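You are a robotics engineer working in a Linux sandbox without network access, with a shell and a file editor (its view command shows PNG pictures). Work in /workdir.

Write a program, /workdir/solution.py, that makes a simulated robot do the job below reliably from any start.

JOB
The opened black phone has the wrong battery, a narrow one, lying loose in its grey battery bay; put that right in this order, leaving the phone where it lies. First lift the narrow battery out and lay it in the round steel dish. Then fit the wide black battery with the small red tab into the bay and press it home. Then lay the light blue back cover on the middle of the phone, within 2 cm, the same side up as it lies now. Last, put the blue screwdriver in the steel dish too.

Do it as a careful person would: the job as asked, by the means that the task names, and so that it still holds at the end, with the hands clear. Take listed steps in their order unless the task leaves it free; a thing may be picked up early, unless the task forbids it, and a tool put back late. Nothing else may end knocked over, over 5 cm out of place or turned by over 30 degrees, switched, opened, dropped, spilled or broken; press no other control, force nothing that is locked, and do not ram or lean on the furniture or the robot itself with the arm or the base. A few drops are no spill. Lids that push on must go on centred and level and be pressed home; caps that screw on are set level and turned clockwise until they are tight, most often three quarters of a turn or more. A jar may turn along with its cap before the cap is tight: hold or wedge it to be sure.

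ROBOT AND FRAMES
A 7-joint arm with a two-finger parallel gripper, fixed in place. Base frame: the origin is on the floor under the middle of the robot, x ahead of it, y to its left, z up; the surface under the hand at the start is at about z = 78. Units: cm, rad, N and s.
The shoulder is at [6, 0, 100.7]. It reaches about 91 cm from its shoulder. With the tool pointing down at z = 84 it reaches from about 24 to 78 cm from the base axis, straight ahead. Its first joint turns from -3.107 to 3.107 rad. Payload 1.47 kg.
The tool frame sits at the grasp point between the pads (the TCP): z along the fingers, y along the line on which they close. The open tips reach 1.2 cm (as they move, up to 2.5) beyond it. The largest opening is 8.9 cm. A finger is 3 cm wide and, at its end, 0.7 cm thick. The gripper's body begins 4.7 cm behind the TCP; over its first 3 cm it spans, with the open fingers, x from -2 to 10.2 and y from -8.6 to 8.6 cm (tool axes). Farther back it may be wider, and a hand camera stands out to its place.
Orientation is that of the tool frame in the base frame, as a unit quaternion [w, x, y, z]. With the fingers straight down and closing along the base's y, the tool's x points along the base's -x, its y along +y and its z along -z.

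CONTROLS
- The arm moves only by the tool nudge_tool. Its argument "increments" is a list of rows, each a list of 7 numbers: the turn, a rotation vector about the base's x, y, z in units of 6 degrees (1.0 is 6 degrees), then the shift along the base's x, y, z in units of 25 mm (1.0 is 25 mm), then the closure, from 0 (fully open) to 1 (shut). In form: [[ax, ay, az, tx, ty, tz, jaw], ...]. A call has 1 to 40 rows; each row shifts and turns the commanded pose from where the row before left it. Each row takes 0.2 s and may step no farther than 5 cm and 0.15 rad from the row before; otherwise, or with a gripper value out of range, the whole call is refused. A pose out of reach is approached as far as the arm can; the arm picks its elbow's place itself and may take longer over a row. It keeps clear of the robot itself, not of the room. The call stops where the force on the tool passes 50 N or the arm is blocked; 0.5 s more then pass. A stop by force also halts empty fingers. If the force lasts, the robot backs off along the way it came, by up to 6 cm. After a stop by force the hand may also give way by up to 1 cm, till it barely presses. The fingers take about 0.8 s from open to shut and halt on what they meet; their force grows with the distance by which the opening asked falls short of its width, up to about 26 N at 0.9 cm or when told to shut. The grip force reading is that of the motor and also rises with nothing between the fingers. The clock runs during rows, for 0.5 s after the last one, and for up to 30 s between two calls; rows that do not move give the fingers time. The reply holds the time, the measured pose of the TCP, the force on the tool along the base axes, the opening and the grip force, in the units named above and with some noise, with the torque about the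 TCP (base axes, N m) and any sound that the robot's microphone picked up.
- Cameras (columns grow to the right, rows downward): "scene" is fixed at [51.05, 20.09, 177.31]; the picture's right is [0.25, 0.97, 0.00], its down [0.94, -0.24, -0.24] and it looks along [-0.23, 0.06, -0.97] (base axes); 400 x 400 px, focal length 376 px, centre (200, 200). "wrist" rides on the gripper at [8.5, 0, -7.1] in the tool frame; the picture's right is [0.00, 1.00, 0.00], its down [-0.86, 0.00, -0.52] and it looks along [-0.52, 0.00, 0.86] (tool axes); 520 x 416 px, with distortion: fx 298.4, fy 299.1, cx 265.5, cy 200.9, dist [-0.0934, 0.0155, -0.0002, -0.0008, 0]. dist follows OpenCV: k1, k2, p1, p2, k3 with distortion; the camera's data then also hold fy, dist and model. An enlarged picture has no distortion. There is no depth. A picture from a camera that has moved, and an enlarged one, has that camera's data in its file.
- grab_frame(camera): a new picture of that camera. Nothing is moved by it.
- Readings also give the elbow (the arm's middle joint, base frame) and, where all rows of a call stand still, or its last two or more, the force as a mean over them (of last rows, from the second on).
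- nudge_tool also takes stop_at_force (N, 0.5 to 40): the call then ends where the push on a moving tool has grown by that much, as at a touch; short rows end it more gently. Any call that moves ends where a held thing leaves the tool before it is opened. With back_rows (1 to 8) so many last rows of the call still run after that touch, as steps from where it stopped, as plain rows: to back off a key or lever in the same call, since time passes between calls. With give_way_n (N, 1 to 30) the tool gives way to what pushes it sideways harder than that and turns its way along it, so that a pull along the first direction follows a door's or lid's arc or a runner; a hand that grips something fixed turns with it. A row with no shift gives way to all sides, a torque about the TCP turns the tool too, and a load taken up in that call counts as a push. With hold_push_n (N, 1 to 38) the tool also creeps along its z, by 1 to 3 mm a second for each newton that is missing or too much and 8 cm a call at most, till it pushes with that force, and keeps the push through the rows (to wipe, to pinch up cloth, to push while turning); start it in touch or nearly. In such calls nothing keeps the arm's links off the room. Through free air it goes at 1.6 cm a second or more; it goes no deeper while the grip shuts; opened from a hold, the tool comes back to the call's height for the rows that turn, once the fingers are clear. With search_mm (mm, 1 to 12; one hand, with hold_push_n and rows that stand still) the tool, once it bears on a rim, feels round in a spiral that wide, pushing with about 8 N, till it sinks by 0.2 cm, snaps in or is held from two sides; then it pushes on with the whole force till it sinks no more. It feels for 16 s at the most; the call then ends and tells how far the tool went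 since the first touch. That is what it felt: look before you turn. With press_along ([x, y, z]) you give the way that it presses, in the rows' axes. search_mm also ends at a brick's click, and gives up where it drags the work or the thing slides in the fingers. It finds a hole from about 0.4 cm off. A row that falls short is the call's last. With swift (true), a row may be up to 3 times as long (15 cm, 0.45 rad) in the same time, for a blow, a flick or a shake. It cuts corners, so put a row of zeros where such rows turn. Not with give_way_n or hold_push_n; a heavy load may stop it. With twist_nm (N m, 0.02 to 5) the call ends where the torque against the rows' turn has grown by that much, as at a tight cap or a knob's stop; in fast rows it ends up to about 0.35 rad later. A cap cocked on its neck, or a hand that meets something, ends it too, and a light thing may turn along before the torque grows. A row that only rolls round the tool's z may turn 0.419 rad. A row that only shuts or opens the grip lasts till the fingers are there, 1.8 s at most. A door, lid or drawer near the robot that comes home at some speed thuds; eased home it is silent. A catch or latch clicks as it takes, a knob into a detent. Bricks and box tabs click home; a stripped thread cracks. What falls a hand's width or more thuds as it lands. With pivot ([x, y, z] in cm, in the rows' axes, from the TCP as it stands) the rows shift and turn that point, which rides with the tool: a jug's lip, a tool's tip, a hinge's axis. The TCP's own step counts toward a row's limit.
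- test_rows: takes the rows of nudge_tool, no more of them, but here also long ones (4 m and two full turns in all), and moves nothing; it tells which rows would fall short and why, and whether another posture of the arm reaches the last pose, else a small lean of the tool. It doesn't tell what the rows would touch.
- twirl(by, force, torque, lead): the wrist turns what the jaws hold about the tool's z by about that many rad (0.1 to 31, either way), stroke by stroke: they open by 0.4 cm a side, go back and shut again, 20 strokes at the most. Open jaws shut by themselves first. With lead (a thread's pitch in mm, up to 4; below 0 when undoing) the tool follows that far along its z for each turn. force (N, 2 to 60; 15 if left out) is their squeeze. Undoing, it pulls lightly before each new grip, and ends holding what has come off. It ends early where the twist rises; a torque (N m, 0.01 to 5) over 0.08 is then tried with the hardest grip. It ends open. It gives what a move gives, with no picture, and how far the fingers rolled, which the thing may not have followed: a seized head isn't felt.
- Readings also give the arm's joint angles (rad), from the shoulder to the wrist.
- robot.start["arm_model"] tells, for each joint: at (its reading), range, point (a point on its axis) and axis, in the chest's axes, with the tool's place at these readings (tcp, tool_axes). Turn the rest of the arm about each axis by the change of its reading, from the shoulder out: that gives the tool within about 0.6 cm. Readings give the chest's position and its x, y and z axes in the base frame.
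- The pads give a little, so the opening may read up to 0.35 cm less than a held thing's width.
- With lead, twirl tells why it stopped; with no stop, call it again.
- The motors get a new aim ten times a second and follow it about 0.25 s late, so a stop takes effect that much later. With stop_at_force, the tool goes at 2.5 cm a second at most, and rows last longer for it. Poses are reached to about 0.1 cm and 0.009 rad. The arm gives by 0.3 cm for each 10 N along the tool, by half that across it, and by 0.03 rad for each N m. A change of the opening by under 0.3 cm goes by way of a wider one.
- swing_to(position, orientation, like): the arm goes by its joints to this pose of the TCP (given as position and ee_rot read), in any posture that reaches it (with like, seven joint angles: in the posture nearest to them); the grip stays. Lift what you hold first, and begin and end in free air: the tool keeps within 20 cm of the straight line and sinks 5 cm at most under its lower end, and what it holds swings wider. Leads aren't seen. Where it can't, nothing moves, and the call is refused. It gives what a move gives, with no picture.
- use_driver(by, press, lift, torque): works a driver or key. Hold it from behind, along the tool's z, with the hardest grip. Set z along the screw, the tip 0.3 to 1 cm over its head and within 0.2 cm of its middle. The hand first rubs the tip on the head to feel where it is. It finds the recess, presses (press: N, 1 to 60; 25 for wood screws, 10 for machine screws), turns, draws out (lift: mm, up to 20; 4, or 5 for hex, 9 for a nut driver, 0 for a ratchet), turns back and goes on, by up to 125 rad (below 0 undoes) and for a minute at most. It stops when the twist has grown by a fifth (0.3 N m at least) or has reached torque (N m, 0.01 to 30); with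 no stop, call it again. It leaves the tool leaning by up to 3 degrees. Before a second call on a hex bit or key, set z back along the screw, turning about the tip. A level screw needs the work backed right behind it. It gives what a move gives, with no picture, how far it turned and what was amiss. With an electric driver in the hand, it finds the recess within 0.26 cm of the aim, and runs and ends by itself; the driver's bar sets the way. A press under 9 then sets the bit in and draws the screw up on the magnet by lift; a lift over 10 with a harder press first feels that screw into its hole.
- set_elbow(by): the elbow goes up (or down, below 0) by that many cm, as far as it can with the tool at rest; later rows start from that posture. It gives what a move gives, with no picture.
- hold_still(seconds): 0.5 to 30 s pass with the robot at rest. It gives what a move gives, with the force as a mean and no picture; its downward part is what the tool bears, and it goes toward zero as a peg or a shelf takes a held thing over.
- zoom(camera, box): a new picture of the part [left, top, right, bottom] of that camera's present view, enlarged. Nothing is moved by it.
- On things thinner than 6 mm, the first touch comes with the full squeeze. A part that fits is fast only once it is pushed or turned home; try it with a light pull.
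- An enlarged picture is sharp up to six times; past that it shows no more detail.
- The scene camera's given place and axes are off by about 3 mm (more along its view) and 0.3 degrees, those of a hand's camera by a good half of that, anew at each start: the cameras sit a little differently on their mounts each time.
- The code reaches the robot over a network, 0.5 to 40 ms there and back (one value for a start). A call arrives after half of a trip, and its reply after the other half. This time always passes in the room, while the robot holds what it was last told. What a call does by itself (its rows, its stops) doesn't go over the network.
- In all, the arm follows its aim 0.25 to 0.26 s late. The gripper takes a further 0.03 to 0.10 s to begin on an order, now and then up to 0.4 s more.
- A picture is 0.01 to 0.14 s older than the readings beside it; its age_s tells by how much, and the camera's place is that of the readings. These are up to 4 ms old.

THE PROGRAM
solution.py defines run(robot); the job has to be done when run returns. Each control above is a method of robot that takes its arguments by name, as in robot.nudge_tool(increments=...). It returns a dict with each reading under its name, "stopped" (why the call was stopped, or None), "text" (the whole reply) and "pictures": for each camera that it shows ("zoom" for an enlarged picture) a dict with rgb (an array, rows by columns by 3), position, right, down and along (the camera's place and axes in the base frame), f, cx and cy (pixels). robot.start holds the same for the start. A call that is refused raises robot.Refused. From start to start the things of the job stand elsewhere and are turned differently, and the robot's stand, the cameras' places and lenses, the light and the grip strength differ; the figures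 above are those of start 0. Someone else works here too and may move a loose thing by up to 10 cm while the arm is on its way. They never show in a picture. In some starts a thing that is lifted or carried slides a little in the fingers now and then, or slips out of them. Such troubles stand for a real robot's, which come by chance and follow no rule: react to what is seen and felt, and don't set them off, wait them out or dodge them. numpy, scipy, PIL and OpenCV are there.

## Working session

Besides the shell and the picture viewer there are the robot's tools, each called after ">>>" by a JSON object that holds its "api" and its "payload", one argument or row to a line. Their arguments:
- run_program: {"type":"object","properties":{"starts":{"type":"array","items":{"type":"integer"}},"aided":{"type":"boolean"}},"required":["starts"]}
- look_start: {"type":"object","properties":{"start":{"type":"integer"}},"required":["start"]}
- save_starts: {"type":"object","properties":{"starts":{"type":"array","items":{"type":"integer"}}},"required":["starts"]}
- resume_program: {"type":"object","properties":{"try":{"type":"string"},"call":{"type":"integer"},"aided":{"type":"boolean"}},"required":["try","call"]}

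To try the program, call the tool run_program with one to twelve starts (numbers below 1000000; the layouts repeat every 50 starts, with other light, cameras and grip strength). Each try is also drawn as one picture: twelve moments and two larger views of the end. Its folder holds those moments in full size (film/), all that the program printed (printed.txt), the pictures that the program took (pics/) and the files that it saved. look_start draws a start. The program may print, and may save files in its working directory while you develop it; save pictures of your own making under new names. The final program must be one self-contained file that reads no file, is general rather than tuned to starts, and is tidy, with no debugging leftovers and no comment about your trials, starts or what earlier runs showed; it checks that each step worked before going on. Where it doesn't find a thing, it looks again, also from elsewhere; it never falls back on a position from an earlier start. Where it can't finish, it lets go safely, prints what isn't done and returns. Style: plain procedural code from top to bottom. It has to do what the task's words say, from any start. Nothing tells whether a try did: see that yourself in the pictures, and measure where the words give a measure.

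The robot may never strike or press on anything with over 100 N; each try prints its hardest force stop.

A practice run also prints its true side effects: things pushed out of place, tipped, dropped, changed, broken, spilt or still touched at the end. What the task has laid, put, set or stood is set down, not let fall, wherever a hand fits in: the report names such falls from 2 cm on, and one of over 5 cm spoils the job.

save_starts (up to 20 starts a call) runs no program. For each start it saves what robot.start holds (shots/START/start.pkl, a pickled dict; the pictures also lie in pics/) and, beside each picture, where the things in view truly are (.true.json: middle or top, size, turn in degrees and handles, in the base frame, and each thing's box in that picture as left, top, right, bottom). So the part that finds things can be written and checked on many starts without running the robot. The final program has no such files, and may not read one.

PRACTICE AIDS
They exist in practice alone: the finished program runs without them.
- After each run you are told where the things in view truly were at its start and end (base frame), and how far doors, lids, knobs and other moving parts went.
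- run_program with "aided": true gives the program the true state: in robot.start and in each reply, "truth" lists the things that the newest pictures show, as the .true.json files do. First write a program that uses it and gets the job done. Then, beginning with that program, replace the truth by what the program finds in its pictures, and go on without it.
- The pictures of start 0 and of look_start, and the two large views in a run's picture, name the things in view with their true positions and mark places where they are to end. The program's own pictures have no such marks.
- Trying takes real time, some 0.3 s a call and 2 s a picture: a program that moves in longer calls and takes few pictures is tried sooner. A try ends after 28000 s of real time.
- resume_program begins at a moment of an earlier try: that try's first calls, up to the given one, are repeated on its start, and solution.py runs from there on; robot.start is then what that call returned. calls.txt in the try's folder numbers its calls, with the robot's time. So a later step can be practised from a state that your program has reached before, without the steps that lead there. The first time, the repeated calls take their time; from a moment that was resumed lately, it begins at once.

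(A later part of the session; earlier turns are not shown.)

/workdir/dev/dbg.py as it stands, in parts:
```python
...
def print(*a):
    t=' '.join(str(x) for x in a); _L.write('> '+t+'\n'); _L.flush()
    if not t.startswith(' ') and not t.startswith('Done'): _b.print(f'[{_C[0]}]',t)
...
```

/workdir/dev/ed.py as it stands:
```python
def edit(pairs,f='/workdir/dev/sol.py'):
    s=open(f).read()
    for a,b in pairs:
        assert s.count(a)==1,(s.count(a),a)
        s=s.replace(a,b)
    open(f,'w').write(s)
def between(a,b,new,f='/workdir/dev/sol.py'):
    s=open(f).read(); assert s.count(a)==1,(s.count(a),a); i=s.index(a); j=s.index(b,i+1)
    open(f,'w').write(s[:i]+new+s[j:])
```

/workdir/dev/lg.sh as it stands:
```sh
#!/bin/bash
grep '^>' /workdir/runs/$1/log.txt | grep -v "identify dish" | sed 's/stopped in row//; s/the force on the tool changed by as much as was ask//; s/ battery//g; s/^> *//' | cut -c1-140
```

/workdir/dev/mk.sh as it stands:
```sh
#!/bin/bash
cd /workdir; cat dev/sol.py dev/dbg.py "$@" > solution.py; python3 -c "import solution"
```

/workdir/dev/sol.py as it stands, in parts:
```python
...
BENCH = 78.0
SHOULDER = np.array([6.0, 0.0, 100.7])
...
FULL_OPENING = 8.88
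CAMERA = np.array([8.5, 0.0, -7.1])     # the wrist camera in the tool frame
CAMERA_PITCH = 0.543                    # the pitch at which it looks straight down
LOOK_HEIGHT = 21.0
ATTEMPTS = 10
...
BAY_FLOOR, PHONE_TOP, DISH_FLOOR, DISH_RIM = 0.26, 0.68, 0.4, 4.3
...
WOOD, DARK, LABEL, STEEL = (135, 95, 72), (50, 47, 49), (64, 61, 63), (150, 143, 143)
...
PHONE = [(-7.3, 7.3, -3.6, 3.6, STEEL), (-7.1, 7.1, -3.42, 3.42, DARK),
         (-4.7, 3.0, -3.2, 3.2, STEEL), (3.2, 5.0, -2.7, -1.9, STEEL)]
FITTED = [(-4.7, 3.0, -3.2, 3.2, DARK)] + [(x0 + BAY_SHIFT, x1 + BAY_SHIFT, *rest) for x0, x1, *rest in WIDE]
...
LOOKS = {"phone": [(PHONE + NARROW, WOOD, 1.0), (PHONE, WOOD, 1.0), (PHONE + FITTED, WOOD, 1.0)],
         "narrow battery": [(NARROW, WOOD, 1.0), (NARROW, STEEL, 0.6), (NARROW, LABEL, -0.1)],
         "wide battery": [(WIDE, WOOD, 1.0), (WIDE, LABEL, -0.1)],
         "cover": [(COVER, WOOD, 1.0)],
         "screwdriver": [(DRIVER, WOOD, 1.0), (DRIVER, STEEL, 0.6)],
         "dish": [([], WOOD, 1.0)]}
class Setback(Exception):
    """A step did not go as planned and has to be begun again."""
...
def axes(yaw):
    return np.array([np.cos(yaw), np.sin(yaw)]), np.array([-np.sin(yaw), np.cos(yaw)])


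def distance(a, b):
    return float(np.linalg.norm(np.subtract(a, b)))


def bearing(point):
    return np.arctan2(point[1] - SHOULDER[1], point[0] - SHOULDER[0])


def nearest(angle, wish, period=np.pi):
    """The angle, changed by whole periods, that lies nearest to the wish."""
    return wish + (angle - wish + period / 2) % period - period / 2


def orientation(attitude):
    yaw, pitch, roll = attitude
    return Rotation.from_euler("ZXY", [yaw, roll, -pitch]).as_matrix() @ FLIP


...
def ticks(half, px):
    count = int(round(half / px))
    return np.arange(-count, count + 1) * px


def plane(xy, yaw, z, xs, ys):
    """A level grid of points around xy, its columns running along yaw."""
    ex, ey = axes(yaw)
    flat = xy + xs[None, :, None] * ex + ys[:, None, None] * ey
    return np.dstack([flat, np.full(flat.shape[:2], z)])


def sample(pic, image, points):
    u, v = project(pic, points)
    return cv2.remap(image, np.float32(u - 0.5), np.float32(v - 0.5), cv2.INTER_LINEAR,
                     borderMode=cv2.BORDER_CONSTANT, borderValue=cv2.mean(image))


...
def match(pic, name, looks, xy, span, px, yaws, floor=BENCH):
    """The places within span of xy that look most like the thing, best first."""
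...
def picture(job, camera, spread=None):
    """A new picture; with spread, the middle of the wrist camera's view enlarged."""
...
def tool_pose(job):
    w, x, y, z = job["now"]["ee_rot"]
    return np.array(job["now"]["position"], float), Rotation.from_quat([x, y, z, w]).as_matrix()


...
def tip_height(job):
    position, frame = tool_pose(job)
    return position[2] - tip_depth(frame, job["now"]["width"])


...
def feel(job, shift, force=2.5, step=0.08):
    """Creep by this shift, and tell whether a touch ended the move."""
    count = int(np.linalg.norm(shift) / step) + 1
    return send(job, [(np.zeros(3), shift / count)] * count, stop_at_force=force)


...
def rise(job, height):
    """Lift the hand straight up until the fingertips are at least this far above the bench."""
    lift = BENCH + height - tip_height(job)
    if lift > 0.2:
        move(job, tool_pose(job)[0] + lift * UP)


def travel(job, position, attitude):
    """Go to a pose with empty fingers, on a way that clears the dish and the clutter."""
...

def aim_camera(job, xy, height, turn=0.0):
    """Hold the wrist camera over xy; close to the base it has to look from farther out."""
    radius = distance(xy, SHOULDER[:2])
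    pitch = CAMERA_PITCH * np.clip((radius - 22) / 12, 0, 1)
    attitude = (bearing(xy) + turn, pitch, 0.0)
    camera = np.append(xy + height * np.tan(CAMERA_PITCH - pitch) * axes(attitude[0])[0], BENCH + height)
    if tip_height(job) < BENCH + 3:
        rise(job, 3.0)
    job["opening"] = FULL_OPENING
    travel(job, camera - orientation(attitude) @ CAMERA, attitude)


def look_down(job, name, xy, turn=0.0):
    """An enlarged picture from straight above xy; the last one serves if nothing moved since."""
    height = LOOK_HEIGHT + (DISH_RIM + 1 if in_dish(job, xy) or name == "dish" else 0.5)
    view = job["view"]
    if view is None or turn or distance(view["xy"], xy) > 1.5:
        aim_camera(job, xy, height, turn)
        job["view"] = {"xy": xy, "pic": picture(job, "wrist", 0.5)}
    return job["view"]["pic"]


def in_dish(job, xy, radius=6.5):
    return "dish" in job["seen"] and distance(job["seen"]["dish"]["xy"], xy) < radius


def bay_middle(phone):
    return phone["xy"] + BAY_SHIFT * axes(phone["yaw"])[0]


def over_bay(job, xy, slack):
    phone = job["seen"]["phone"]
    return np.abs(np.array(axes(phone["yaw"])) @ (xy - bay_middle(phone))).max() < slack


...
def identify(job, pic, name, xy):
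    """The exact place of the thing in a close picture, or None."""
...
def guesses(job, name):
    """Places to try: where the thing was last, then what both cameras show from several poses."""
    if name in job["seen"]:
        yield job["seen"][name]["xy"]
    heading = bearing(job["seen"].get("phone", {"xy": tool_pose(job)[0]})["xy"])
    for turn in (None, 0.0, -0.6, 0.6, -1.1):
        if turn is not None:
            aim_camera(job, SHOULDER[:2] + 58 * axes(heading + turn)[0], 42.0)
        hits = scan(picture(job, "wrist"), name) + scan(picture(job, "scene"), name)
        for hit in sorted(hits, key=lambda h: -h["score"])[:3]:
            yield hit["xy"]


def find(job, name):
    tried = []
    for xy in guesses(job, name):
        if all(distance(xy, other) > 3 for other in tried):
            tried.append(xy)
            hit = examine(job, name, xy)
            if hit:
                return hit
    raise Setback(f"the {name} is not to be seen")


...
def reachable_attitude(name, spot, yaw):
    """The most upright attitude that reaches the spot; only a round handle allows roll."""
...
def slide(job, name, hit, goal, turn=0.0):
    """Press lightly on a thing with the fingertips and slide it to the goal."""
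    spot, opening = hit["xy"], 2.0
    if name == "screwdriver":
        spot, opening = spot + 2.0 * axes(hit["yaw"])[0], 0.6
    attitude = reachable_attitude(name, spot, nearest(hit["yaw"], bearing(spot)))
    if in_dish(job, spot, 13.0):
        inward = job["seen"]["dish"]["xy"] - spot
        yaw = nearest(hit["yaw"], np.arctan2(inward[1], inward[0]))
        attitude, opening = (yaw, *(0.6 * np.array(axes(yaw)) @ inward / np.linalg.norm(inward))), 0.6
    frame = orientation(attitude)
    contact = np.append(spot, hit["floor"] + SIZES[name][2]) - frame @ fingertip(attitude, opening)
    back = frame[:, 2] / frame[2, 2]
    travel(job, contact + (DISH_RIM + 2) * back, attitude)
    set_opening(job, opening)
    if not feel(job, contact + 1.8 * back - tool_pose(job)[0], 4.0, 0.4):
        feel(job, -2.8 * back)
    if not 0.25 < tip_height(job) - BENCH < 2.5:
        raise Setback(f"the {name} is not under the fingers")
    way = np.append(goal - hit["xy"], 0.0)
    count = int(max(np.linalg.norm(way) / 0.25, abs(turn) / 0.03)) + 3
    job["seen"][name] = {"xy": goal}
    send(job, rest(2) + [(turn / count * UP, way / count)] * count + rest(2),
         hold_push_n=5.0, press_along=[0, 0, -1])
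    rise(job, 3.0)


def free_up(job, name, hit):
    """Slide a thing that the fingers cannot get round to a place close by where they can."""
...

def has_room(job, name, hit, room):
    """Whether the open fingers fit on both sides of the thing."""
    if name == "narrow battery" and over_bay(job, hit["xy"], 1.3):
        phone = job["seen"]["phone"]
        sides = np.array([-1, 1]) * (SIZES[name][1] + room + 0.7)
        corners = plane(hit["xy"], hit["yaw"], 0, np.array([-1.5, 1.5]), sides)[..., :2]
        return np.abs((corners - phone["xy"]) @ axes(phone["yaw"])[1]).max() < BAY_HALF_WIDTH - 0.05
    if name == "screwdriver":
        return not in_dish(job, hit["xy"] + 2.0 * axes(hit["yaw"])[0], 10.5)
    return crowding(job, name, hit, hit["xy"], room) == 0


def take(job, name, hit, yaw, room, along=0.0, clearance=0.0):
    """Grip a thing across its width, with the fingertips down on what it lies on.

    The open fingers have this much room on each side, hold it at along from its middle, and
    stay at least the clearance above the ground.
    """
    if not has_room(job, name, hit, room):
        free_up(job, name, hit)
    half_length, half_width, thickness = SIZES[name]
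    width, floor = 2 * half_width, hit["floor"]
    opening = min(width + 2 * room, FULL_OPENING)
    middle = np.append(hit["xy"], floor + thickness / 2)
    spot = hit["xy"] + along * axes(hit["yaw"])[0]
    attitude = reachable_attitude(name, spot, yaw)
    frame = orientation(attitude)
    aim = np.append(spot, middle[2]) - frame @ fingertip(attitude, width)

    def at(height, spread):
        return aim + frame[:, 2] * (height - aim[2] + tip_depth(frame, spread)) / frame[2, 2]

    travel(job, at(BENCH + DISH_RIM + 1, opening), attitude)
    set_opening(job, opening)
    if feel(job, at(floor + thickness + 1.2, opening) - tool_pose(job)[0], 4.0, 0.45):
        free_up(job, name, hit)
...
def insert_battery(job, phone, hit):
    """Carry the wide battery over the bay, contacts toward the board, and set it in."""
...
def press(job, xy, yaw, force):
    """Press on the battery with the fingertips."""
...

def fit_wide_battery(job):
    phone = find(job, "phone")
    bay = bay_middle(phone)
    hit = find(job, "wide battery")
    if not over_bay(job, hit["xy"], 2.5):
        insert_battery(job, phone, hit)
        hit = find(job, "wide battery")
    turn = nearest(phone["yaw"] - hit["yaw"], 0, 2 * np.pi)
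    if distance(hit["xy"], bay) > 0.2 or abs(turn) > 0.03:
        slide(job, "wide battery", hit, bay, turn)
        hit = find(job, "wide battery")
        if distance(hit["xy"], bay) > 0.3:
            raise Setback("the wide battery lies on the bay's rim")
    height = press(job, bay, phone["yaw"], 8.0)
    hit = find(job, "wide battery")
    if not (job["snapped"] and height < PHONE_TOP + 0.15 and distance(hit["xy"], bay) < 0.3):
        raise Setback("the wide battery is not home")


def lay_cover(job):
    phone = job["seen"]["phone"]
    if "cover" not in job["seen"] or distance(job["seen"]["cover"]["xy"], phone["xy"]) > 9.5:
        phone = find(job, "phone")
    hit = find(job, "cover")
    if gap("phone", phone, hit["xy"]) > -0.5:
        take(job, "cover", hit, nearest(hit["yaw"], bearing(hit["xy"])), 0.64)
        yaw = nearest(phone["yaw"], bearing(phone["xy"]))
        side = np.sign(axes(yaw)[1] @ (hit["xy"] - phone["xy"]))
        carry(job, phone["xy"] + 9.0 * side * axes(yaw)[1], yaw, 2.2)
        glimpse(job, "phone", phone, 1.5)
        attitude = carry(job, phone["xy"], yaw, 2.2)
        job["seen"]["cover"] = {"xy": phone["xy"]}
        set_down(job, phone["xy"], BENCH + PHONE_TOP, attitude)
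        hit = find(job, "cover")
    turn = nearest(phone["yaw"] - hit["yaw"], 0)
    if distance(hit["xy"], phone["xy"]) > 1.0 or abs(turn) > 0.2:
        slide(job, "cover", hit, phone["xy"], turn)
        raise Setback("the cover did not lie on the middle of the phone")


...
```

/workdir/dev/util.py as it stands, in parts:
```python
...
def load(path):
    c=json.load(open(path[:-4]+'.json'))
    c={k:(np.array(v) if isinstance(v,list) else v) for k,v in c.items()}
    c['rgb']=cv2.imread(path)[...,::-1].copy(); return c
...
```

>>> {"api": "run_program", "payload": {
  "starts": [3,5],
  "aided": true
}}

```text
start 3: the program ran to its end; ended at 1076 s after 332 calls; force stops 0; side effects: blue screwdriver was let fall 4 cm into its place; picture: runs/015_start3/film.png
truly, at the start (base frame, cm): thin old battery middle [53.0, 15.0, 78.5], turned -90.0 degrees; steel parts dish middle [45.1, -25.2, 80.1], turned 56.0 degrees; opened phone middle [53.0, 15.0, 78.4], turned -90.0 degrees; phone back cover middle [48.6, 52.8, 78.3], turned -90.0 degrees; blue screwdriver middle [66.6, -7.7, 78.5], turned -67.0 degrees; phone battery middle [47.0, 2.0, 78.2], turned -90.0 degrees; board cover middle [58.1, 15.0, 78.6], turned -90.0 degrees; charging cable middle [68.6, 10.6, 78.2]
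truly, at the end (base frame, cm): thin old battery middle [44.8, -24.7, 78.6], turned -120.0 degrees; steel parts dish middle [43.8, -26.6, 80.1], turned 59.0 degrees; opened phone middle [53.1, 15.0, 78.4], turned -90.0 degrees; phone back cover middle [52.9, 15.1, 79.1], turned -90.0 degrees; blue screwdriver middle [47.6, -18.7, 78.5], turned 49.0 degrees; tape scrap middle [82.6, -11.8, 78.1], turned -175.0 degrees; charging cable middle [68.6, 10.6, 78.2]; spares case middle [85.1, -7.0, 80.5], turned -107.0 degrees; short old battery middle [83.3, -3.3, 79.5], turned -88.0 degrees; yellow parts tray middle [82.4, -2.3, 79.0], turned -94.0 degrees; rubber band middle [82.0, 0.4, 80.4], turned -62.0 degrees; empty pouch middle [87.2, -12.0, 79.5], turned -77.0 degrees; rubber band middle [82.6, 1.6, 80.2], turned -90.0 degrees; flex cable middle [87.7, -10.5, 80.1], turned -65.0 degrees; speaker frame middle [85.2, -0.1, 80.5], turned -62.0 degrees; shield can middle [88.5, -7.9, 80.6], turned -87.0 degrees
truly, parts that move: phone power button slides from 0 (shut) to 1 (open) mm: -0 at the start, -0 to -0 on the way, -0 at the end; charger switch turns from -9 (shut) to 9 (open) degrees: -9 at the start, -9 to -9 on the way, -9 at the end
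[21] Setback: TEST DROP narrow battery at 1.0 of 38.9
[29] slide narrow battery [52.68, 14.53] -> [52.05, 15.0] 0.0
[35] Setback: there was no room for the fingers round the narrow battery
[74] Setback: TEST DROP wide battery at 13.3 of 14.0
[80] slide wide battery [50.82, 12.59] -> [52.13, 15.0] -0.8
[88] Setback: the wide battery lies on the bay's rim
[88] slide wide battery [52.21, 14.68] -> [52.21, 15.0] 0.0
[104] Setback: the wide battery is not home
[111] Setback: the wide battery is not home
[118] Setback: the wide battery is not home
[125] Setback: the wide battery is not home
[132] Setback: the wide battery is not home
[139] Setback: the wide battery is not home
[177] Setback: TEST DROP screwdriver at 18.1 of 30.1
[196] Setback: TEST DROP screwdriver at 8.7 of 16.7
[222] Setback: the screwdriver is not to be seen
[241] Setback: the arm fell short of its aim
[254] slide screwdriver [50.72, -20.06] -> [53.72, -14.87] 0.0
[258] Setback: the screwdriver is not under the fingers
[268] slide screwdriver [48.19, -18.03] -> [49.23, -12.12] 0.0
[273] Setback: the screwdriver is not under the fingers
[282] slide screwdriver [48.13, -18.09] -> [50.38, -14.19] 0.0
[287] Setback: the screwdriver is not under the fingers
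[296] slide screwdriver [47.99, -18.23] -> [50.24, -14.33] 0.0
[301] Setback: the screwdriver is not under the fingers
[310] slide screwdriver [47.8, -18.43] -> [48.84, -12.52] 0.0
[315] Setback: the screwdriver is not under the fingers
[324] slide screwdriver [47.73, -18.53] -> [49.98, -14.63] 0.0
[329] Setback: the screwdriver is not under the fingers
[331] Not done: screwdriver into the dish
[332] calls 332 cpu 471

start 5: the program ran to its end; ended at 599 s after 217 calls; force stops 0; side effects: none; picture: runs/015_start5/film.png
truly, at the start (base frame, cm): thin old battery middle [33.9, 48.1, 78.5], turned -45.0 degrees; steel parts dish middle [60.4, 19.1, 80.1], turned -57.0 degrees; opened phone middle [33.9, 48.1, 78.4], turned -45.0 degrees; phone back cover middle [10.4, 62.5, 78.3], turned -45.0 degrees; blue screwdriver middle [26.8, 54.3, 78.5], turned 1.0 degrees; board cover middle [37.5, 51.7, 78.6], turned -45.0 degrees; phone battery middle [38.9, 34.7, 78.2], turned -45.0 degrees; charging cable middle [48.0, 56.1, 78.2]
truly, at the end (base frame, cm): thin old battery middle [60.5, 20.3, 78.6], turned -72.0 degrees; steel parts dish middle [61.2, 18.3, 80.1], turned -58.0 degrees; phone back cover middle [34.0, 48.2, 79.1], turned -45.0 degrees; blue screwdriver middle [61.4, 16.9, 78.9], turned 18.0 degrees; usb plug middle [89.2, 32.6, 79.1], turned -45.0 degrees; tape scrap middle [73.7, 50.1, 78.1], turned -130.0 degrees; spares case middle [72.1, 55.2, 80.5], turned -62.0 degrees; empty pouch middle [77.2, 53.2, 79.5], turned -32.0 degrees; charging cable middle [48.0, 56.1, 78.2]; short old battery middle [68.3, 56.6, 79.5], turned -43.0 degrees; yellow parts tray middle [67.0, 56.7, 79.0], turned -48.0 degrees
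truly, parts that move: phone power button slides from 0 (shut) to 1 (open) mm: -0 at the start, -0 to -0 on the way, -0 at the end
[19] Setback: TEST DROP narrow battery at 1.0 of 37.5
[27] slide narrow battery [34.16, 47.85] -> [33.29, 47.49] 5.3
[33] Setback: there was no room for the fingers round the narrow battery
[70] Setback: TEST DROP wide battery at 13.3 of 14.0
[76] slide wide battery [34.25, 44.97] -> [33.38, 47.45] 0.5
[84] Setback: the wide battery lies on the bay's rim
[84] slide wide battery [33.64, 47.2] -> [33.38, 47.45] -0.3
[100] Setback: the wide battery is not home
[100] slide wide battery [33.67, 47.45] -> [33.41, 47.6] 0.0
[150] Setback: TEST DROP screwdriver at 40.3 of 52.3
[168] Setback: TEST DROP screwdriver at 4.8 of 12.8
[182] slide screwdriver [53.86, 23.65] -> [50.86, 28.85] 0.0
[187] Setback: the screwdriver is not under the fingers
[217] calls 217 cpu 209
```

```bash
cd /workdir; dev/lg.sh 015_start3 | grep -v "identify phone" | sed -n '21,50p'; echo ...; dev/lg.sh 015_start3 | sed -n '/Done: wide/,$p' | grep -v "identify narrow" | head -48
```

```text
Done: narrow into the dish
[65] identify wide 0.9 0 [46.95, 2.01] ([-0.05, 0.01], 0.2) 78.0
[70] glimpse wide [0.0, 0.0] 0.89
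[71] stop  22:  [] [46.97, 1.96, 79.8] 7.26 [0.3, 0.7, 0.2]
[72] took wide tip 0.01 6.17 28.8 [-0.02, -0.0, 1.87] [0.25, 0.0, 0.0]
Setback: TEST DROP wide at 13.3 of 14.0
[78] identify wide 0.81 1 [50.82, 12.55] ([-0.08, -0.05], -0.2) 78.68
[80] identify wide 0.81 1 [50.82, 12.59] ([-0.08, -0.01], -0.2) 78.68
slide wide [50.82, 12.59] -> [52.13, 15.0] -0.8
[84] stop  26:  [] [50.89, 12.61, 81.7] 1.91 [-0.8, -0.7, 0.5]
[88] identify wide 0.8 1 [52.21, 14.68] ([-0.09, -0.02], 0.0) 78.68
Setback: the wide lies on the bay's rim
[88] identify wide 0.81 1 [52.21, 14.68] ([-0.09, -0.02], 0.0) 78.68
slide wide [52.21, 14.68] -> [52.21, 15.0] 0.0
[92] stop  31:  [] [52.25, 14.83, 81.21] 1.96 [-0.2, 0.2, 0.6]
[97] identify wide 0.81 1 [52.29, 14.84] ([-0.01, 0.04], 0.0) 78.68
[101] stop  20:  [] [52.33, 15.02, 81.22] 2.48 [-0.9, 0.3, 0.4]
[104] identify wide 0.81 1 [52.37, 14.88] ([-0.03, -0.02], 0.2) 78.68
Setback: the wide is not home
[104] identify wide 0.81 1 [52.37, 14.88] ([-0.03, -0.02], 0.2) 78.68
[108] stop  20:  [] [52.38, 15.01, 81.2] 2.47 [-1.5, -0.6, 0.4]
[111] identify wide 0.81 1 [52.37, 14.88] ([-0.03, -0.02], 0.0) 78.68
Setback: the wide is not home
[111] identify wide 0.81 1 [52.37, 14.88] ([-0.03, -0.02], 0.0) 78.68
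[115] stop  19:  [] [52.31, 15.0, 81.2] 2.46 [-1.1, -1.8, 0.4]
[118] identify wide 0.82 1 [52.37, 14.88] ([-0.03, -0.02], 0.0) 78.68
Setback: the wide is not home
[118] identify wide 0.82 1 [52.37, 14.88] ([-0.03, -0.02], 0.0) 78.68
[122] stop  20:  [] [52.27, 14.95, 81.21] 2.47 [-0.8, -0.2, 1.0]
[125] identify wide 0.81 1 [52.41, 14.92] ([0.01, 0.02], 0.2) 78.68
...
Done: wide pressed home
[146] identify phone 0.73 2 [52.97, 15.08] ([-0.13, 0.08], 0.0) 78.0
[148] identify cover 0.92 0 [48.61, 52.8] ([0.01, -0.0], 0.0) 78.0
[151] glimpse cover [0.0, 0.1] 0.94
[152] stop  25:  [] [48.66, 52.83, 79.24] 8.87 [0.1, 0.3, -0.4]
[153] took cover tip 0.02 7.56 26.6 [0.02, -0.0, 1.44] [0.0, 0.0, 0.0]
[156] glimpse phone [0.1, -0.1] 0.58
[159] stop  13:  [] [52.88, 15.13, 80.52] 7.56 [-0.4, 0.4, 0.9]
[159] let go cover [52.91, 15.13] under 78.78 tip 78.79 ([52.9, 15.1, 79.1], 0)
[163] identify cover 0.88 0 [52.89, 15.16] ([-0.01, 0.06], 1.0) 78.68
Done: cover onto the phone
[169] identify screwdriver 0.89 0 [66.64, -7.66] ([0.04, 0.04], 0.5) 78.0
handle (np.float64(1.5), np.False_)
[173] glimpse screwdriver [0.0, 0.0] 0.87
[174] stop  31:  [] [67.99, -6.99, 80.54] 2.08 [-0.5, 0.0, 0.7]
[175] took screwdriver tip -0.0 1.0 27.5 [-1.5, -0.0, 2.0] [23.5, 0.0, -0.0]
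Setback: TEST DROP screwdriver at 18.1 of 30.1
[185] identify screwdriver 0.92 0 [54.12, -14.23] ([0.12, 0.07], 179.5) 78.0
[187] identify screwdriver 0.92 0 [54.13, -14.31] ([0.13, -0.01], 179.5) 78.0
handle (np.float64(2.0), np.False_)
[192] glimpse screwdriver [-0.09, -0.11] 0.89
[193] stop  30:  [] [56.08, -13.99, 80.53] 2.08 [0.0, 0.1, 0.3]
[194] took screwdriver tip 0.01 0.98 28.0 [-1.94, -0.0, 2.02] [7.5, 0.0, -0.0]
Setback: TEST DROP screwdriver at 8.7 of 16.7
[204] identify screwdriver NONE at [49.35, -23.0] [48.1, -18.0, 78.5]
[211] identify screwdriver NONE at [51.49, -19.68] [48.1, -18.0, 78.5]
[216] identify screwdriver NONE at [48.01, -17.86] [48.1, -18.0, 78.5]
Setback: the screwdriver is not to be seen
[228] identify screwdriver NONE at [49.35, -23.0] [48.1, -18.0, 78.5]
[235] identify screwdriver NONE at [51.49, -19.68] [48.1, -18.0, 78.5]
[240] identify screwdriver NONE at [48.12, -17.86] [48.1, -18.0, 78.5]
Setback: the arm fell short of its aim
[247] identify screwdriver NONE at [49.35, -23.0] [48.1, -18.0, 78.5]
[254] identify screwdriver 0.57 1 [50.72, -20.06] ([2.62, -2.06], 4.5) 78.0
handle (np.float64(4.0), np.True_)
no room screwdriver
slide screwdriver [50.72, -20.06] -> [53.72, -14.87] 0.0
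[258] stop  32:  [] [50.56, -18.07, 80.83] 0.57 [0.8, -0.3, 0.4]
Setback: the screwdriver is not under the fingers
[266] identify screwdriver 0.68 1 [48.13, -17.97] ([0.03, 0.03], -178.0) 78.0
[268] identify screwdriver 0.72 0 [48.19, -18.03] ([0.09, -0.03], -178.0) 78.0
handle (np.float64(-0.5), np.True_)
no room screwdriver
slide screwdriver [48.19, -18.03] -> [49.23, -12.12] 0.0
[273] stop  33:  [] [50.71, -18.4, 80.8] 0.52 [-0.1, 0.0, 0.8]
Setback: the screwdriver is not under the fingers
[282] identify screwdriver 0.73 0 [48.13, -18.09] ([0.03, 0.01], -179.0) 78.0
handle (np.float64(-0.5), np.True_)
```

```bash
cd /workdir; grep -A1 -h '^> slide wide' runs/015_start3/log.txt | head -0; sed -n '/^84 /,/^87 /p;/^90 /,/^102 /p' runs/015_start3/log.txt | grep -v '^>' | cut -c1-125;  dev/lg.sh 015_start5 | grep -v "identify phone" | sed -n '/TEST DROP wide/,/Done: wide/p'
```

```text
84 nudge n36 d[0.0, 0.0, -2.8] jaw0.77 -> [50.89, 12.61, 81.7] w1.91 g0.0 f[-0.8, -0.7, 0.5] t[0.05, 0.0, 0.02] stopped in ro
85 nudge n17 d[1.31, 2.41, 0.0] jaw0.77 -> [52.27, 15.18, 81.2] w1.91 g0.2 f[-1.7, -0.7, 2.6] t[0.03, 0.04, 0.04] 
86 nudge n3 d[0.0, 0.0, 2.34] jaw0.77 -> [52.23, 15.15, 83.39] w1.91 g0.1 f[-0.3, 0.3, 0.4] t[-0.01, -0.04, 0.0] 
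87 nudge n12 d[-3.53, -1.27, 5.64] jaw0.00 -> [48.76, 13.83, 89.11] w8.88 g0.0 f[0.1, 0.4, -0.8] t[-0.02, -0.03, 0.02] 
90 nudge n3 d[0.0, 0.0, 0.0] jaw0.77 -> [52.07, 14.58, 87.9] w1.96 g0.0 f[0.1, 0.0, -0.3] t[0.0, 0.0, 0.0] 
91 nudge n12 d[0.14, 0.1, -4.44] jaw0.77 -> [52.2, 14.79, 83.38] w1.96 g0.1 f[0.2, -0.3, -0.5] t[0.03, 0.0, -0.04] 
92 nudge n36 d[0.0, 0.0, -2.8] jaw0.77 -> [52.25, 14.83, 81.21] w1.96 g0.1 f[-0.2, 0.2, 0.6] t[0.0, 0.0, 0.02] stopped in row
93 nudge n8 d[0.0, 0.32, 0.0] jaw0.77 -> [52.36, 14.99, 81.19] w1.96 g0.2 f[0.1, -2.6, 5.0] t[-0.03, 0.06, 0.0] 
94 nudge n3 d[0.0, 0.0, 2.36] jaw0.77 -> [52.27, 15.13, 83.28] w1.96 g0.1 f[0.3, 0.0, 0.4] t[0.03, -0.01, 0.04] 
95 nudge n3 d[0.0, 0.0, 0.27] jaw0.77 -> [52.25, 15.13, 83.61] w1.96 g0.0 f[-0.6, -0.3, -0.4] t[0.03, 0.02, 0.01] 
96 nudge n12 d[-3.47, -1.24, 5.42] jaw0.00 -> [48.71, 13.92, 88.95] w8.91 g0.1 f[0.3, 0.0, 0.2] t[0.01, -0.01, -0.02] 
97 zoom wrist
98 nudge n12 d[3.5, 1.08, -5.24] jaw0.00 -> [52.24, 15.01, 83.77] w8.91 g0.1 f[0.1, -0.5, 0.4] t[0.0, -0.02, -0.02] 
99 nudge n3 d[0.0, 0.0, 0.0] jaw0.72 -> [52.23, 15.01, 83.77] w2.48 g0.1 f[-0.1, 1.1, 0.0] t[0.0, 0.02, -0.03] 
100 nudge n3 d[-0.02, -0.01, -1.86] jaw0.72 -> [52.23, 14.95, 81.89] w2.48 g0.1 f[0.3, -0.1, -0.3] t[0.0, 0.03, -0.03] 
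101 nudge n24 d[0.0, 0.0, -1.4] jaw0.72 -> [52.33, 15.02, 81.22] w2.48 g0.3 f[-0.9, 0.3, 0.4] t[-0.03, -0.03, -0.02] stopped 
102 nudge n3 d[0.0, 0.0, 2.33] jaw0.72 -> [52.37, 15.02, 83.47] w2.48 g0.2 f[0.1, 0.1, -0.5] t[0.03, 0.0, 0.02] 
Setback: TEST DROP wide at 13.3 of 14.0
[74] identify wide 0.82 1 [34.25, 44.97] ([0.05, -0.03], 0.0) 78.68
[76] identify wide 0.8 1 [34.25, 44.97] ([0.05, -0.03], -0.2) 78.68
slide wide [34.25, 44.97] -> [33.38, 47.45] 0.5
[80] stop  25:  [] [34.26, 44.92, 81.66] 1.96 [0.3, 0.4, 0.1]
[84] identify wide 0.78 1 [33.64, 47.2] ([0.04, -0.0], 0.5) 78.68
Setback: the wide lies on the bay's rim
[84] identify wide 0.78 1 [33.64, 47.2] ([0.04, -0.0], 0.5) 78.68
slide wide [33.64, 47.2] -> [33.38, 47.45] -0.3
[88] stop  27:  [] [33.64, 47.19, 81.53] 2.0 [-0.8, 0.7, 0.3]
[93] identify wide 0.77 1 [33.67, 47.4] ([0.07, -0.0], 0.2) 78.68
[97] stop  21:  [] [33.38, 47.47, 81.19] 2.49 [-0.5, -0.6, 1.6]
[100] identify wide 0.77 1 [33.67, 47.45] ([-0.03, -0.05], 0.0) 78.68
Setback: the wide is not home
[100] identify wide 0.78 1 [33.67, 47.45] ([-0.03, -0.05], 0.0) 78.68
slide wide [33.67, 47.45] -> [33.41, 47.6] 0.0
[104] stop  31:  [] [33.69, 47.41, 81.22] 1.96 [-0.2, -0.4, 1.0]
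[105] stop  ['heard: snap'] [33.47, 47.53, 81.21] 1.96 [-0.7, -2.8, 6.0]
[109] identify wide 0.78 1 [33.38, 47.57] ([-0.02, -0.03], 0.0) 78.68
[113] stop  20:  [] [33.39, 47.61, 81.21] 2.47 [0.1, -0.2, 1.5]
[116] identify wide 0.78 1 [33.41, 47.6] ([0.01, -0.0], 0.0) 78.68
Done: wide pressed home
```

```bash
cd /workdir; dev/lg.sh 015_start3 | sed -n '/TEST DROP wide/,/Done: wide/p' | grep -v Setback | tail -19; dev/lg.sh 015_start5 | sed -n '/TEST DROP wide/,/Done: wide/p' | grep "identify phone"; cat > dev/g5.py <<'E'
import sys,pickle,numpy as np,cv2
sys.path.insert(0,'dev'); from sol import *
ims=[]
for run,calls in (('015_start3',(88,104,146)),('015_start5',(84,100,116))):
    D=pickle.load(open(f'runs/{run}/ident.pkl','rb'))
    for c in calls:
        d=[d for d in D if d['call']==c][0]; ph=d['seen']['phone']
        ims.append(sample(d['pic'],d['pic']['rgb'],plane(bay_middle(ph),ph['yaw'],78.68,ticks(4.8,0.028),ticks(4,0.028))))
cv2.imwrite('t.png',np.vstack([np.hstack(ims[:3]),np.hstack(ims[3:6])])[...,::-1])
E
python3 dev/g5.py
```

```text
[115] stop  19:  [] [52.31, 15.0, 81.2] 2.46 [-1.1, -1.8, 0.4]
[118] identify wide 0.82 1 [52.37, 14.88] ([-0.03, -0.02], 0.0) 78.68
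[118] identify phone 0.74 2 [53.17, 15.0] ([0.07, -0.0], 0.0) 78.0
[118] identify wide 0.82 1 [52.37, 14.88] ([-0.03, -0.02], 0.0) 78.68
[122] stop  20:  [] [52.27, 14.95, 81.21] 2.47 [-0.8, -0.2, 1.0]
[125] identify wide 0.81 1 [52.41, 14.92] ([0.01, 0.02], 0.2) 78.68
[125] identify phone 0.73 2 [53.17, 15.08] ([0.07, 0.08], 0.0) 78.0
[125] identify wide 0.81 1 [52.41, 14.92] ([0.01, 0.02], 0.2) 78.68
[129] stop  20:  [] [52.3, 15.14, 81.18] 2.53 [-1.2, -0.9, 1.2]
[132] identify wide 0.81 1 [52.41, 14.92] ([0.01, 0.02], 0.0) 78.68
[132] identify phone 0.73 2 [53.17, 15.08] ([0.07, 0.08], 0.0) 78.0
[132] identify wide 0.81 1 [52.41, 14.92] ([0.01, 0.02], 0.0) 78.68
[136] stop  20:  [] [52.35, 15.14, 81.19] 2.57 [-1.5, -0.3, 1.1]
[139] identify wide 0.81 1 [52.41, 14.88] ([0.01, -0.02], 0.2) 78.68
[139] identify phone 0.73 2 [53.17, 15.0] ([0.07, -0.0], -0.2) 78.0
[139] identify wide 0.81 1 [52.41, 14.88] ([0.01, -0.02], 0.2) 78.68
[143] stop  18:  ['heard: snap'] [52.29, 15.06, 81.21] 2.54 [-0.1, -0.3, 1.8]
[146] identify wide 0.81 1 [52.17, 15.04] ([-0.03, 0.04], 0.2) 78.68
Done: wide pressed home
[74] identify phone 0.59 1 [34.0, 48.08] ([0.0, -0.12], 0.2) 78.0
[84] identify phone 0.7 2 [34.0, 48.08] ([0.0, -0.12], 0.2) 78.0
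[100] identify phone 0.73 2 [34.03, 48.22] ([0.03, 0.02], 0.0) 78.0
```

View /workdir/t.png

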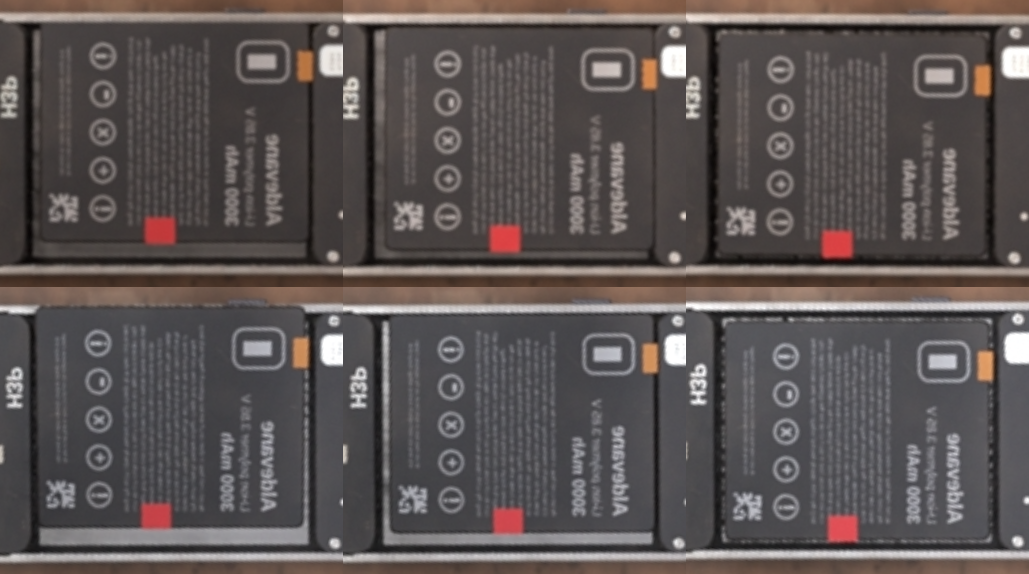

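```bash
cd /workdir; cat > dev/g5.py <<'E'
import sys,pickle,numpy as np,cv2
sys.path.insert(0,'dev'); from sol import *
ims=[]
for run,calls in (('015_start3',(204,216)),('015_start5',(182,))):
    D=pickle.load(open(f'runs/{run}/ident.pkl','rb'))
    for c in calls:
        d=[d for d in D if d['call']==c][0]; ims.append(cv2.resize(d['pic']['rgb'],(400,320)))
cv2.imwrite('t.png',np.hstack(ims)[...,::-1])
PL=(PHONE+[FITTED[0]],WOOD,1.0)
for run in ('015_start3','015_start5','011_start0','011_start1','010_start2'):
    D=pickle.load(open(f'runs/{run}/ident.pkl','rb')); n=0
    for d in D:
        if d['name']!='phone' or d['call']<30 or n>3 or (run=='015_start3' and 104<d['call']<140): continue
        h=identify({'seen':d['seen']},d['pic'],'phone',d['xy']); n+=1
        h2=match(d['pic'],'phone',[PL],h['xy'],0,0.04,h['yaw']+np.radians(ticks(1,0.25)))[0]; A=np.array(axes(h['yaw'])); t=d['truth']['centre'][:2]
        print(run,d['call'],LOOKS['phone'].index(h['look']),np.round(A@(h['xy']-t),2),'plain',np.round(A@(h2['xy']-t),2),round(np.degrees(h2['yaw']),2),round(h2['score'],2))
E
python3 dev/g5.py; dev/lg.sh 015_start5 | sed -n '/Done: cover/,$p' | grep -v "identify narrow" | cut -c1-110
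```

```text
015_start3 63 1 [-0.07 -0.  ] plain [-0.07 -0.  ] 0.0 0.49
015_start3 78 2 [ 0.01 -0.  ] plain [ 0.01 -0.  ] 0.0 0.54
015_start3 88 2 [ 0.09 -0.  ] plain [ 0.09 -0.  ] 0.0 0.68
015_start3 104 2 [ 0.07 -0.  ] plain [ 0.07 -0.  ] 0.0 0.68
015_start5 60 1 [-0.08 -0.09] plain [-0.08 -0.09] 45.0 0.4
015_start5 74 1 [-0.08 -0.09] plain [-0.08 -0.09] 45.25 0.47
015_start5 84 2 [-0.08 -0.09] plain [-0.08 -0.09] 45.25 0.69
015_start5 100 2 [ 0.04 -0.01] plain [ 0.04 -0.01] 45.0 0.7
011_start0 54 1 [-0.05  0.03] plain [-0.05  0.03] 44.75 0.4
011_start0 91 2 [-0.05  0.03] plain [-0.05  0.03] 44.75 0.68
011_start1 33 1 [0.02 0.05] plain [0.02 0.05] -0.25 0.43
011_start1 62 2 [0.02 0.05] plain [0.02 0.05] -0.25 0.7
010_start2 40 1 [-0.11 -0.02] plain [-0.11 -0.02] 45.0 0.43
010_start2 57 1 [-0.11  0.06] plain [-0.11  0.06] 45.0 0.43
010_start2 74 2 [0.04 0.01] plain [0.04 0.01] 45.25 0.62
010_start2 81 2 [-0.03  0.08] plain [-0.03  0.08] 45.25 0.62
Done: cover onto the phone
[142] identify screwdriver 0.95 0 [26.89, 54.4] ([0.09, 0.1], -1.0) 78.0
handle (np.float64(2.0), np.False_)
[146] glimpse screwdriver [0.0, 0.0] 0.75
[147] stop  29:  [] [26.9, 56.41, 80.51] 2.01 [-0.8, -0.2, 0.6]
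[148] took screwdriver tip -0.02 1.02 27.5 [-2.01, 0.0, 1.98] [90.0, 0.0, -0.0]
Setback: TEST DROP screwdriver at 40.3 of 52.3
[158] identify screwdriver 0.92 0 [51.78, 26.28] ([0.08, -0.02], 2.0) 78.0
[160] identify screwdriver 0.95 0 [51.77, 26.32] ([0.07, 0.02], 1.0) 78.0
handle (np.float64(1.25), np.False_)
[164] glimpse screwdriver [0.0, 0.0] 0.84
[165] stop  30:  [] [52.77, 27.05, 80.53] 2.06 [0.4, 0.1, 0.4]
[166] took screwdriver tip -0.0 0.96 27.4 [-1.21, -0.0, 2.0] [33.0, 0.0, -0.0]
Setback: TEST DROP screwdriver at 4.8 of 12.8
[176] identify screwdriver NONE at [58.25, 21.68] [53.8, 23.6, 78.5]
[180] identify screwdriver 0.73 1 [53.82, 23.67] ([0.02, 0.07], -89.5) 78.0
[182] identify screwdriver 0.81 1 [53.86, 23.65] ([0.06, 0.05], -90.0) 78.0
handle (np.float64(-0.5), np.True_)
no room screwdriver
slide screwdriver [53.86, 23.65] -> [50.86, 28.85] 0.0
[187] stop  36:  [] [54.7, 25.85, 80.54] 0.62 [-0.6, -0.2, 1.2]
Setback: the screwdriver is not under the fingers
[195] identify screwdriver 0.94 0 [49.43, 28.54] ([0.13, 0.04], -89.0) 78.0
[197] identify screwdriver 0.95 0 [49.42, 28.58] ([0.12, 0.08], -90.0) 78.0
handle (np.float64(2.0), np.False_)
[202] glimpse screwdriver [-0.08, -0.05] 0.85
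[203] stop  31:  [] [51.1, 29.71, 80.52] 2.03 [0.1, 0.2, 0.8]
[204] took screwdriver tip -0.01 1.0 28.2 [-2.02, 0.0, 2.0] [33.0, 0.0, 0.0]
[207] glimpse dish [0.1, 0.0] 0.83
[210] stop  15:  [] [63.45, 17.53, 80.91] 1.0 [-0.7, -0.7, 0.8]
[210] let go screwdriver [61.53, 16.89] under 78.39 tip 78.38 ([61.4, 16.9, 78.9], 88)
[216] identify screwdriver 0.79 1 [61.49, 16.89] ([0.09, -0.01], -90.0) 78.4
Done: screwdriver into the dish
calls 217 cpu 209
```

View /workdir/t.png

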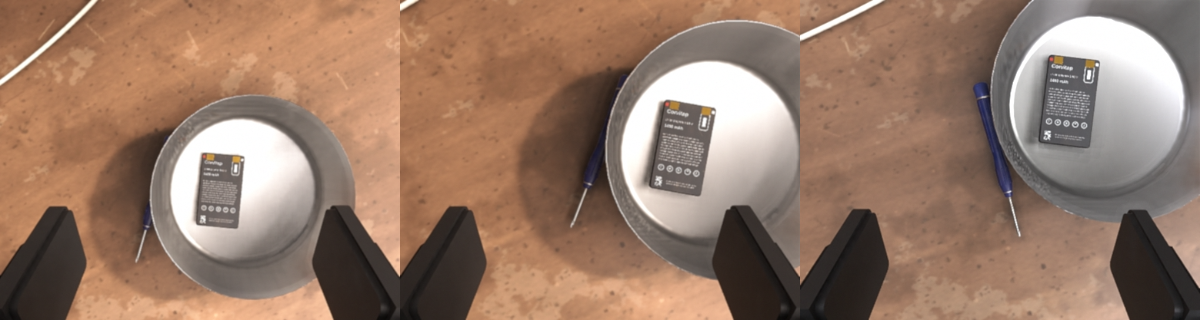

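```bash
cd /workdir; python3 - <<'E'
import sys; sys.path.insert(0,'dev')
from ed import *
between("def aim_camera(","def in_dish(",'''def aim_camera(job, xy, height, turn=0.0):
    """Hold the wrist camera over xy; very near and very far places it has to see at a slant."""
    radius = distance(xy, SHOULDER[:2])
    pitch = CAMERA_PITCH * np.clip((radius - 22) / 12, 0, 1)
    attitude = (bearing(xy) + turn, pitch, 0.0)
    outward = height * np.tan(CAMERA_PITCH - pitch) - max(radius - 83, 0)
    camera = np.append(xy + outward * axes(attitude[0])[0], BENCH + height)
    rise(job, 3.0)
    job["opening"] = FULL_OPENING
    travel(job, camera - orientation(attitude) @ CAMERA, attitude)


def look_down(job, name, xy, turn=0.0):
    """An enlarged picture from above xy; the last one serves if nothing has moved since."""
    view = job["view"]
    if view is None or turn or distance(view["xy"], xy) > 1.5:
        spot, height = xy, LOOK_HEIGHT
        if name == "dish" or in_dish(job, xy, 6.0):
            height += DISH_RIM
        elif in_dish(job, xy, 10.0):        # look in under the rim
            spot = xy + 0.7 * (xy - job["seen"]["dish"]["xy"])
        aim_camera(job, spot, height, turn)
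        job["view"] = {"xy": xy, "pic": picture(job, "wrist", 0.5)}
    return job["view"]["pic"]


''')
edit([("LOOK_HEIGHT = 21.0","LOOK_HEIGHT = 21.5"),
('''        spot, opening = spot + 2.0 * axes(hit["yaw"])[0], 0.6
''','''        ends = [spot + along * axes(hit["yaw"])[0] for along in (-0.5, 4.5)]
        spot, opening = max(ends, key=lambda end: distance(end, job["seen"]["dish"]["xy"])), 0.6
'''),
('''    if not feel(job, contact + 1.8 * back - tool_pose(job)[0], 4.0, 0.4):
        feel(job, -2.8 * back)
    if not 0.25 < tip_height(job) - BENCH < 2.5:
        raise Setback(f"the {name} is not under the fingers")
''','''    if feel(job, contact + 2.2 * back - tool_pose(job)[0], 4.0, 0.4) or not feel(job, -3.4 * back):
        raise Setback(f"the fingers did not come down on the {name}")
'''),
('''def has_room(job, name, hit, room):
    """Whether the open fingers fit on both sides of the thing."""''','''def has_room(job, name, hit, room, spot):
    """Whether the open fingers fit on both sides of the thing at this spot."""'''),
('''not in_dish(job, hit["xy"] + 2.0 * axes(hit["yaw"])[0], 10.5)''','''not in_dish(job, spot, 10.8)'''),
('''    if not has_room(job, name, hit, room):
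        free_up(job, name, hit)
    half_length''','''    spot = hit["xy"] + along * axes(hit["yaw"])[0]
    if not has_room(job, name, hit, room, spot):
        free_up(job, name, hit)
    half_length'''),
('''    spot = hit["xy"] + along * axes(hit["yaw"])[0]
    attitude = reachable_attitude(name, spot, yaw)
    frame = orientation(attitude)
    aim''','''    attitude = reachable_attitude(name, spot, yaw)
    frame = orientation(attitude)
    aim'''),
('''def bay_middle(phone):''','''def bay_middle(phone):'''),
('''        yield job["seen"][name]["xy"]
''','''        xy = job["seen"][name]["xy"]
        yield xy
        if name != "dish" and in_dish(job, xy, 9.0):
            middle = job["seen"]["dish"]["xy"]
            yield middle + 7.5 * (xy - middle) / max(distance(xy, middle), 0.01)
            yield middle
'''),
("if all(distance(xy, other) > 3 for other in tried)","if all(distance(xy, other) > 2 for other in tried)"),
])
between("def fit_wide_battery(","def lay_cover(",'''def fit_wide_battery(job):
    phone = find(job, "phone")
    bay = bay_middle(phone)
    hit = find(job, "wide battery")
    if not over_bay(job, hit["xy"], 2.5):
        insert_battery(job, phone, hit)
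        hit = find(job, "wide battery")
    miss, turn = distance(hit["xy"], bay), nearest(phone["yaw"] - hit["yaw"], 0, 2 * np.pi)
    if miss > 0.13 or abs(turn) > 0.03:
        slide(job, "wide battery", hit, bay + 0.15 * (bay - hit["xy"]) / miss, turn)
        hit = find(job, "wide battery")
        if distance(hit["xy"], bay) > 0.4:
            raise Setback("the wide battery lies on the bay's rim")
    height = press(job, hit["xy"], phone["yaw"], 8.0)
    hit = find(job, "wide battery")
    if not (job["snapped"] and height < PHONE_TOP + 0.15 and distance(hit["xy"], bay) < 0.5):
        raise Setback("the wide battery is not home")


''')
edit([("(bay - hit[\"xy\"]) / miss, turn)","(bay - hit[\"xy\"]) / max(miss, 0.13), turn)")])
E
dev/mk.sh
```

```text
(no output)
```

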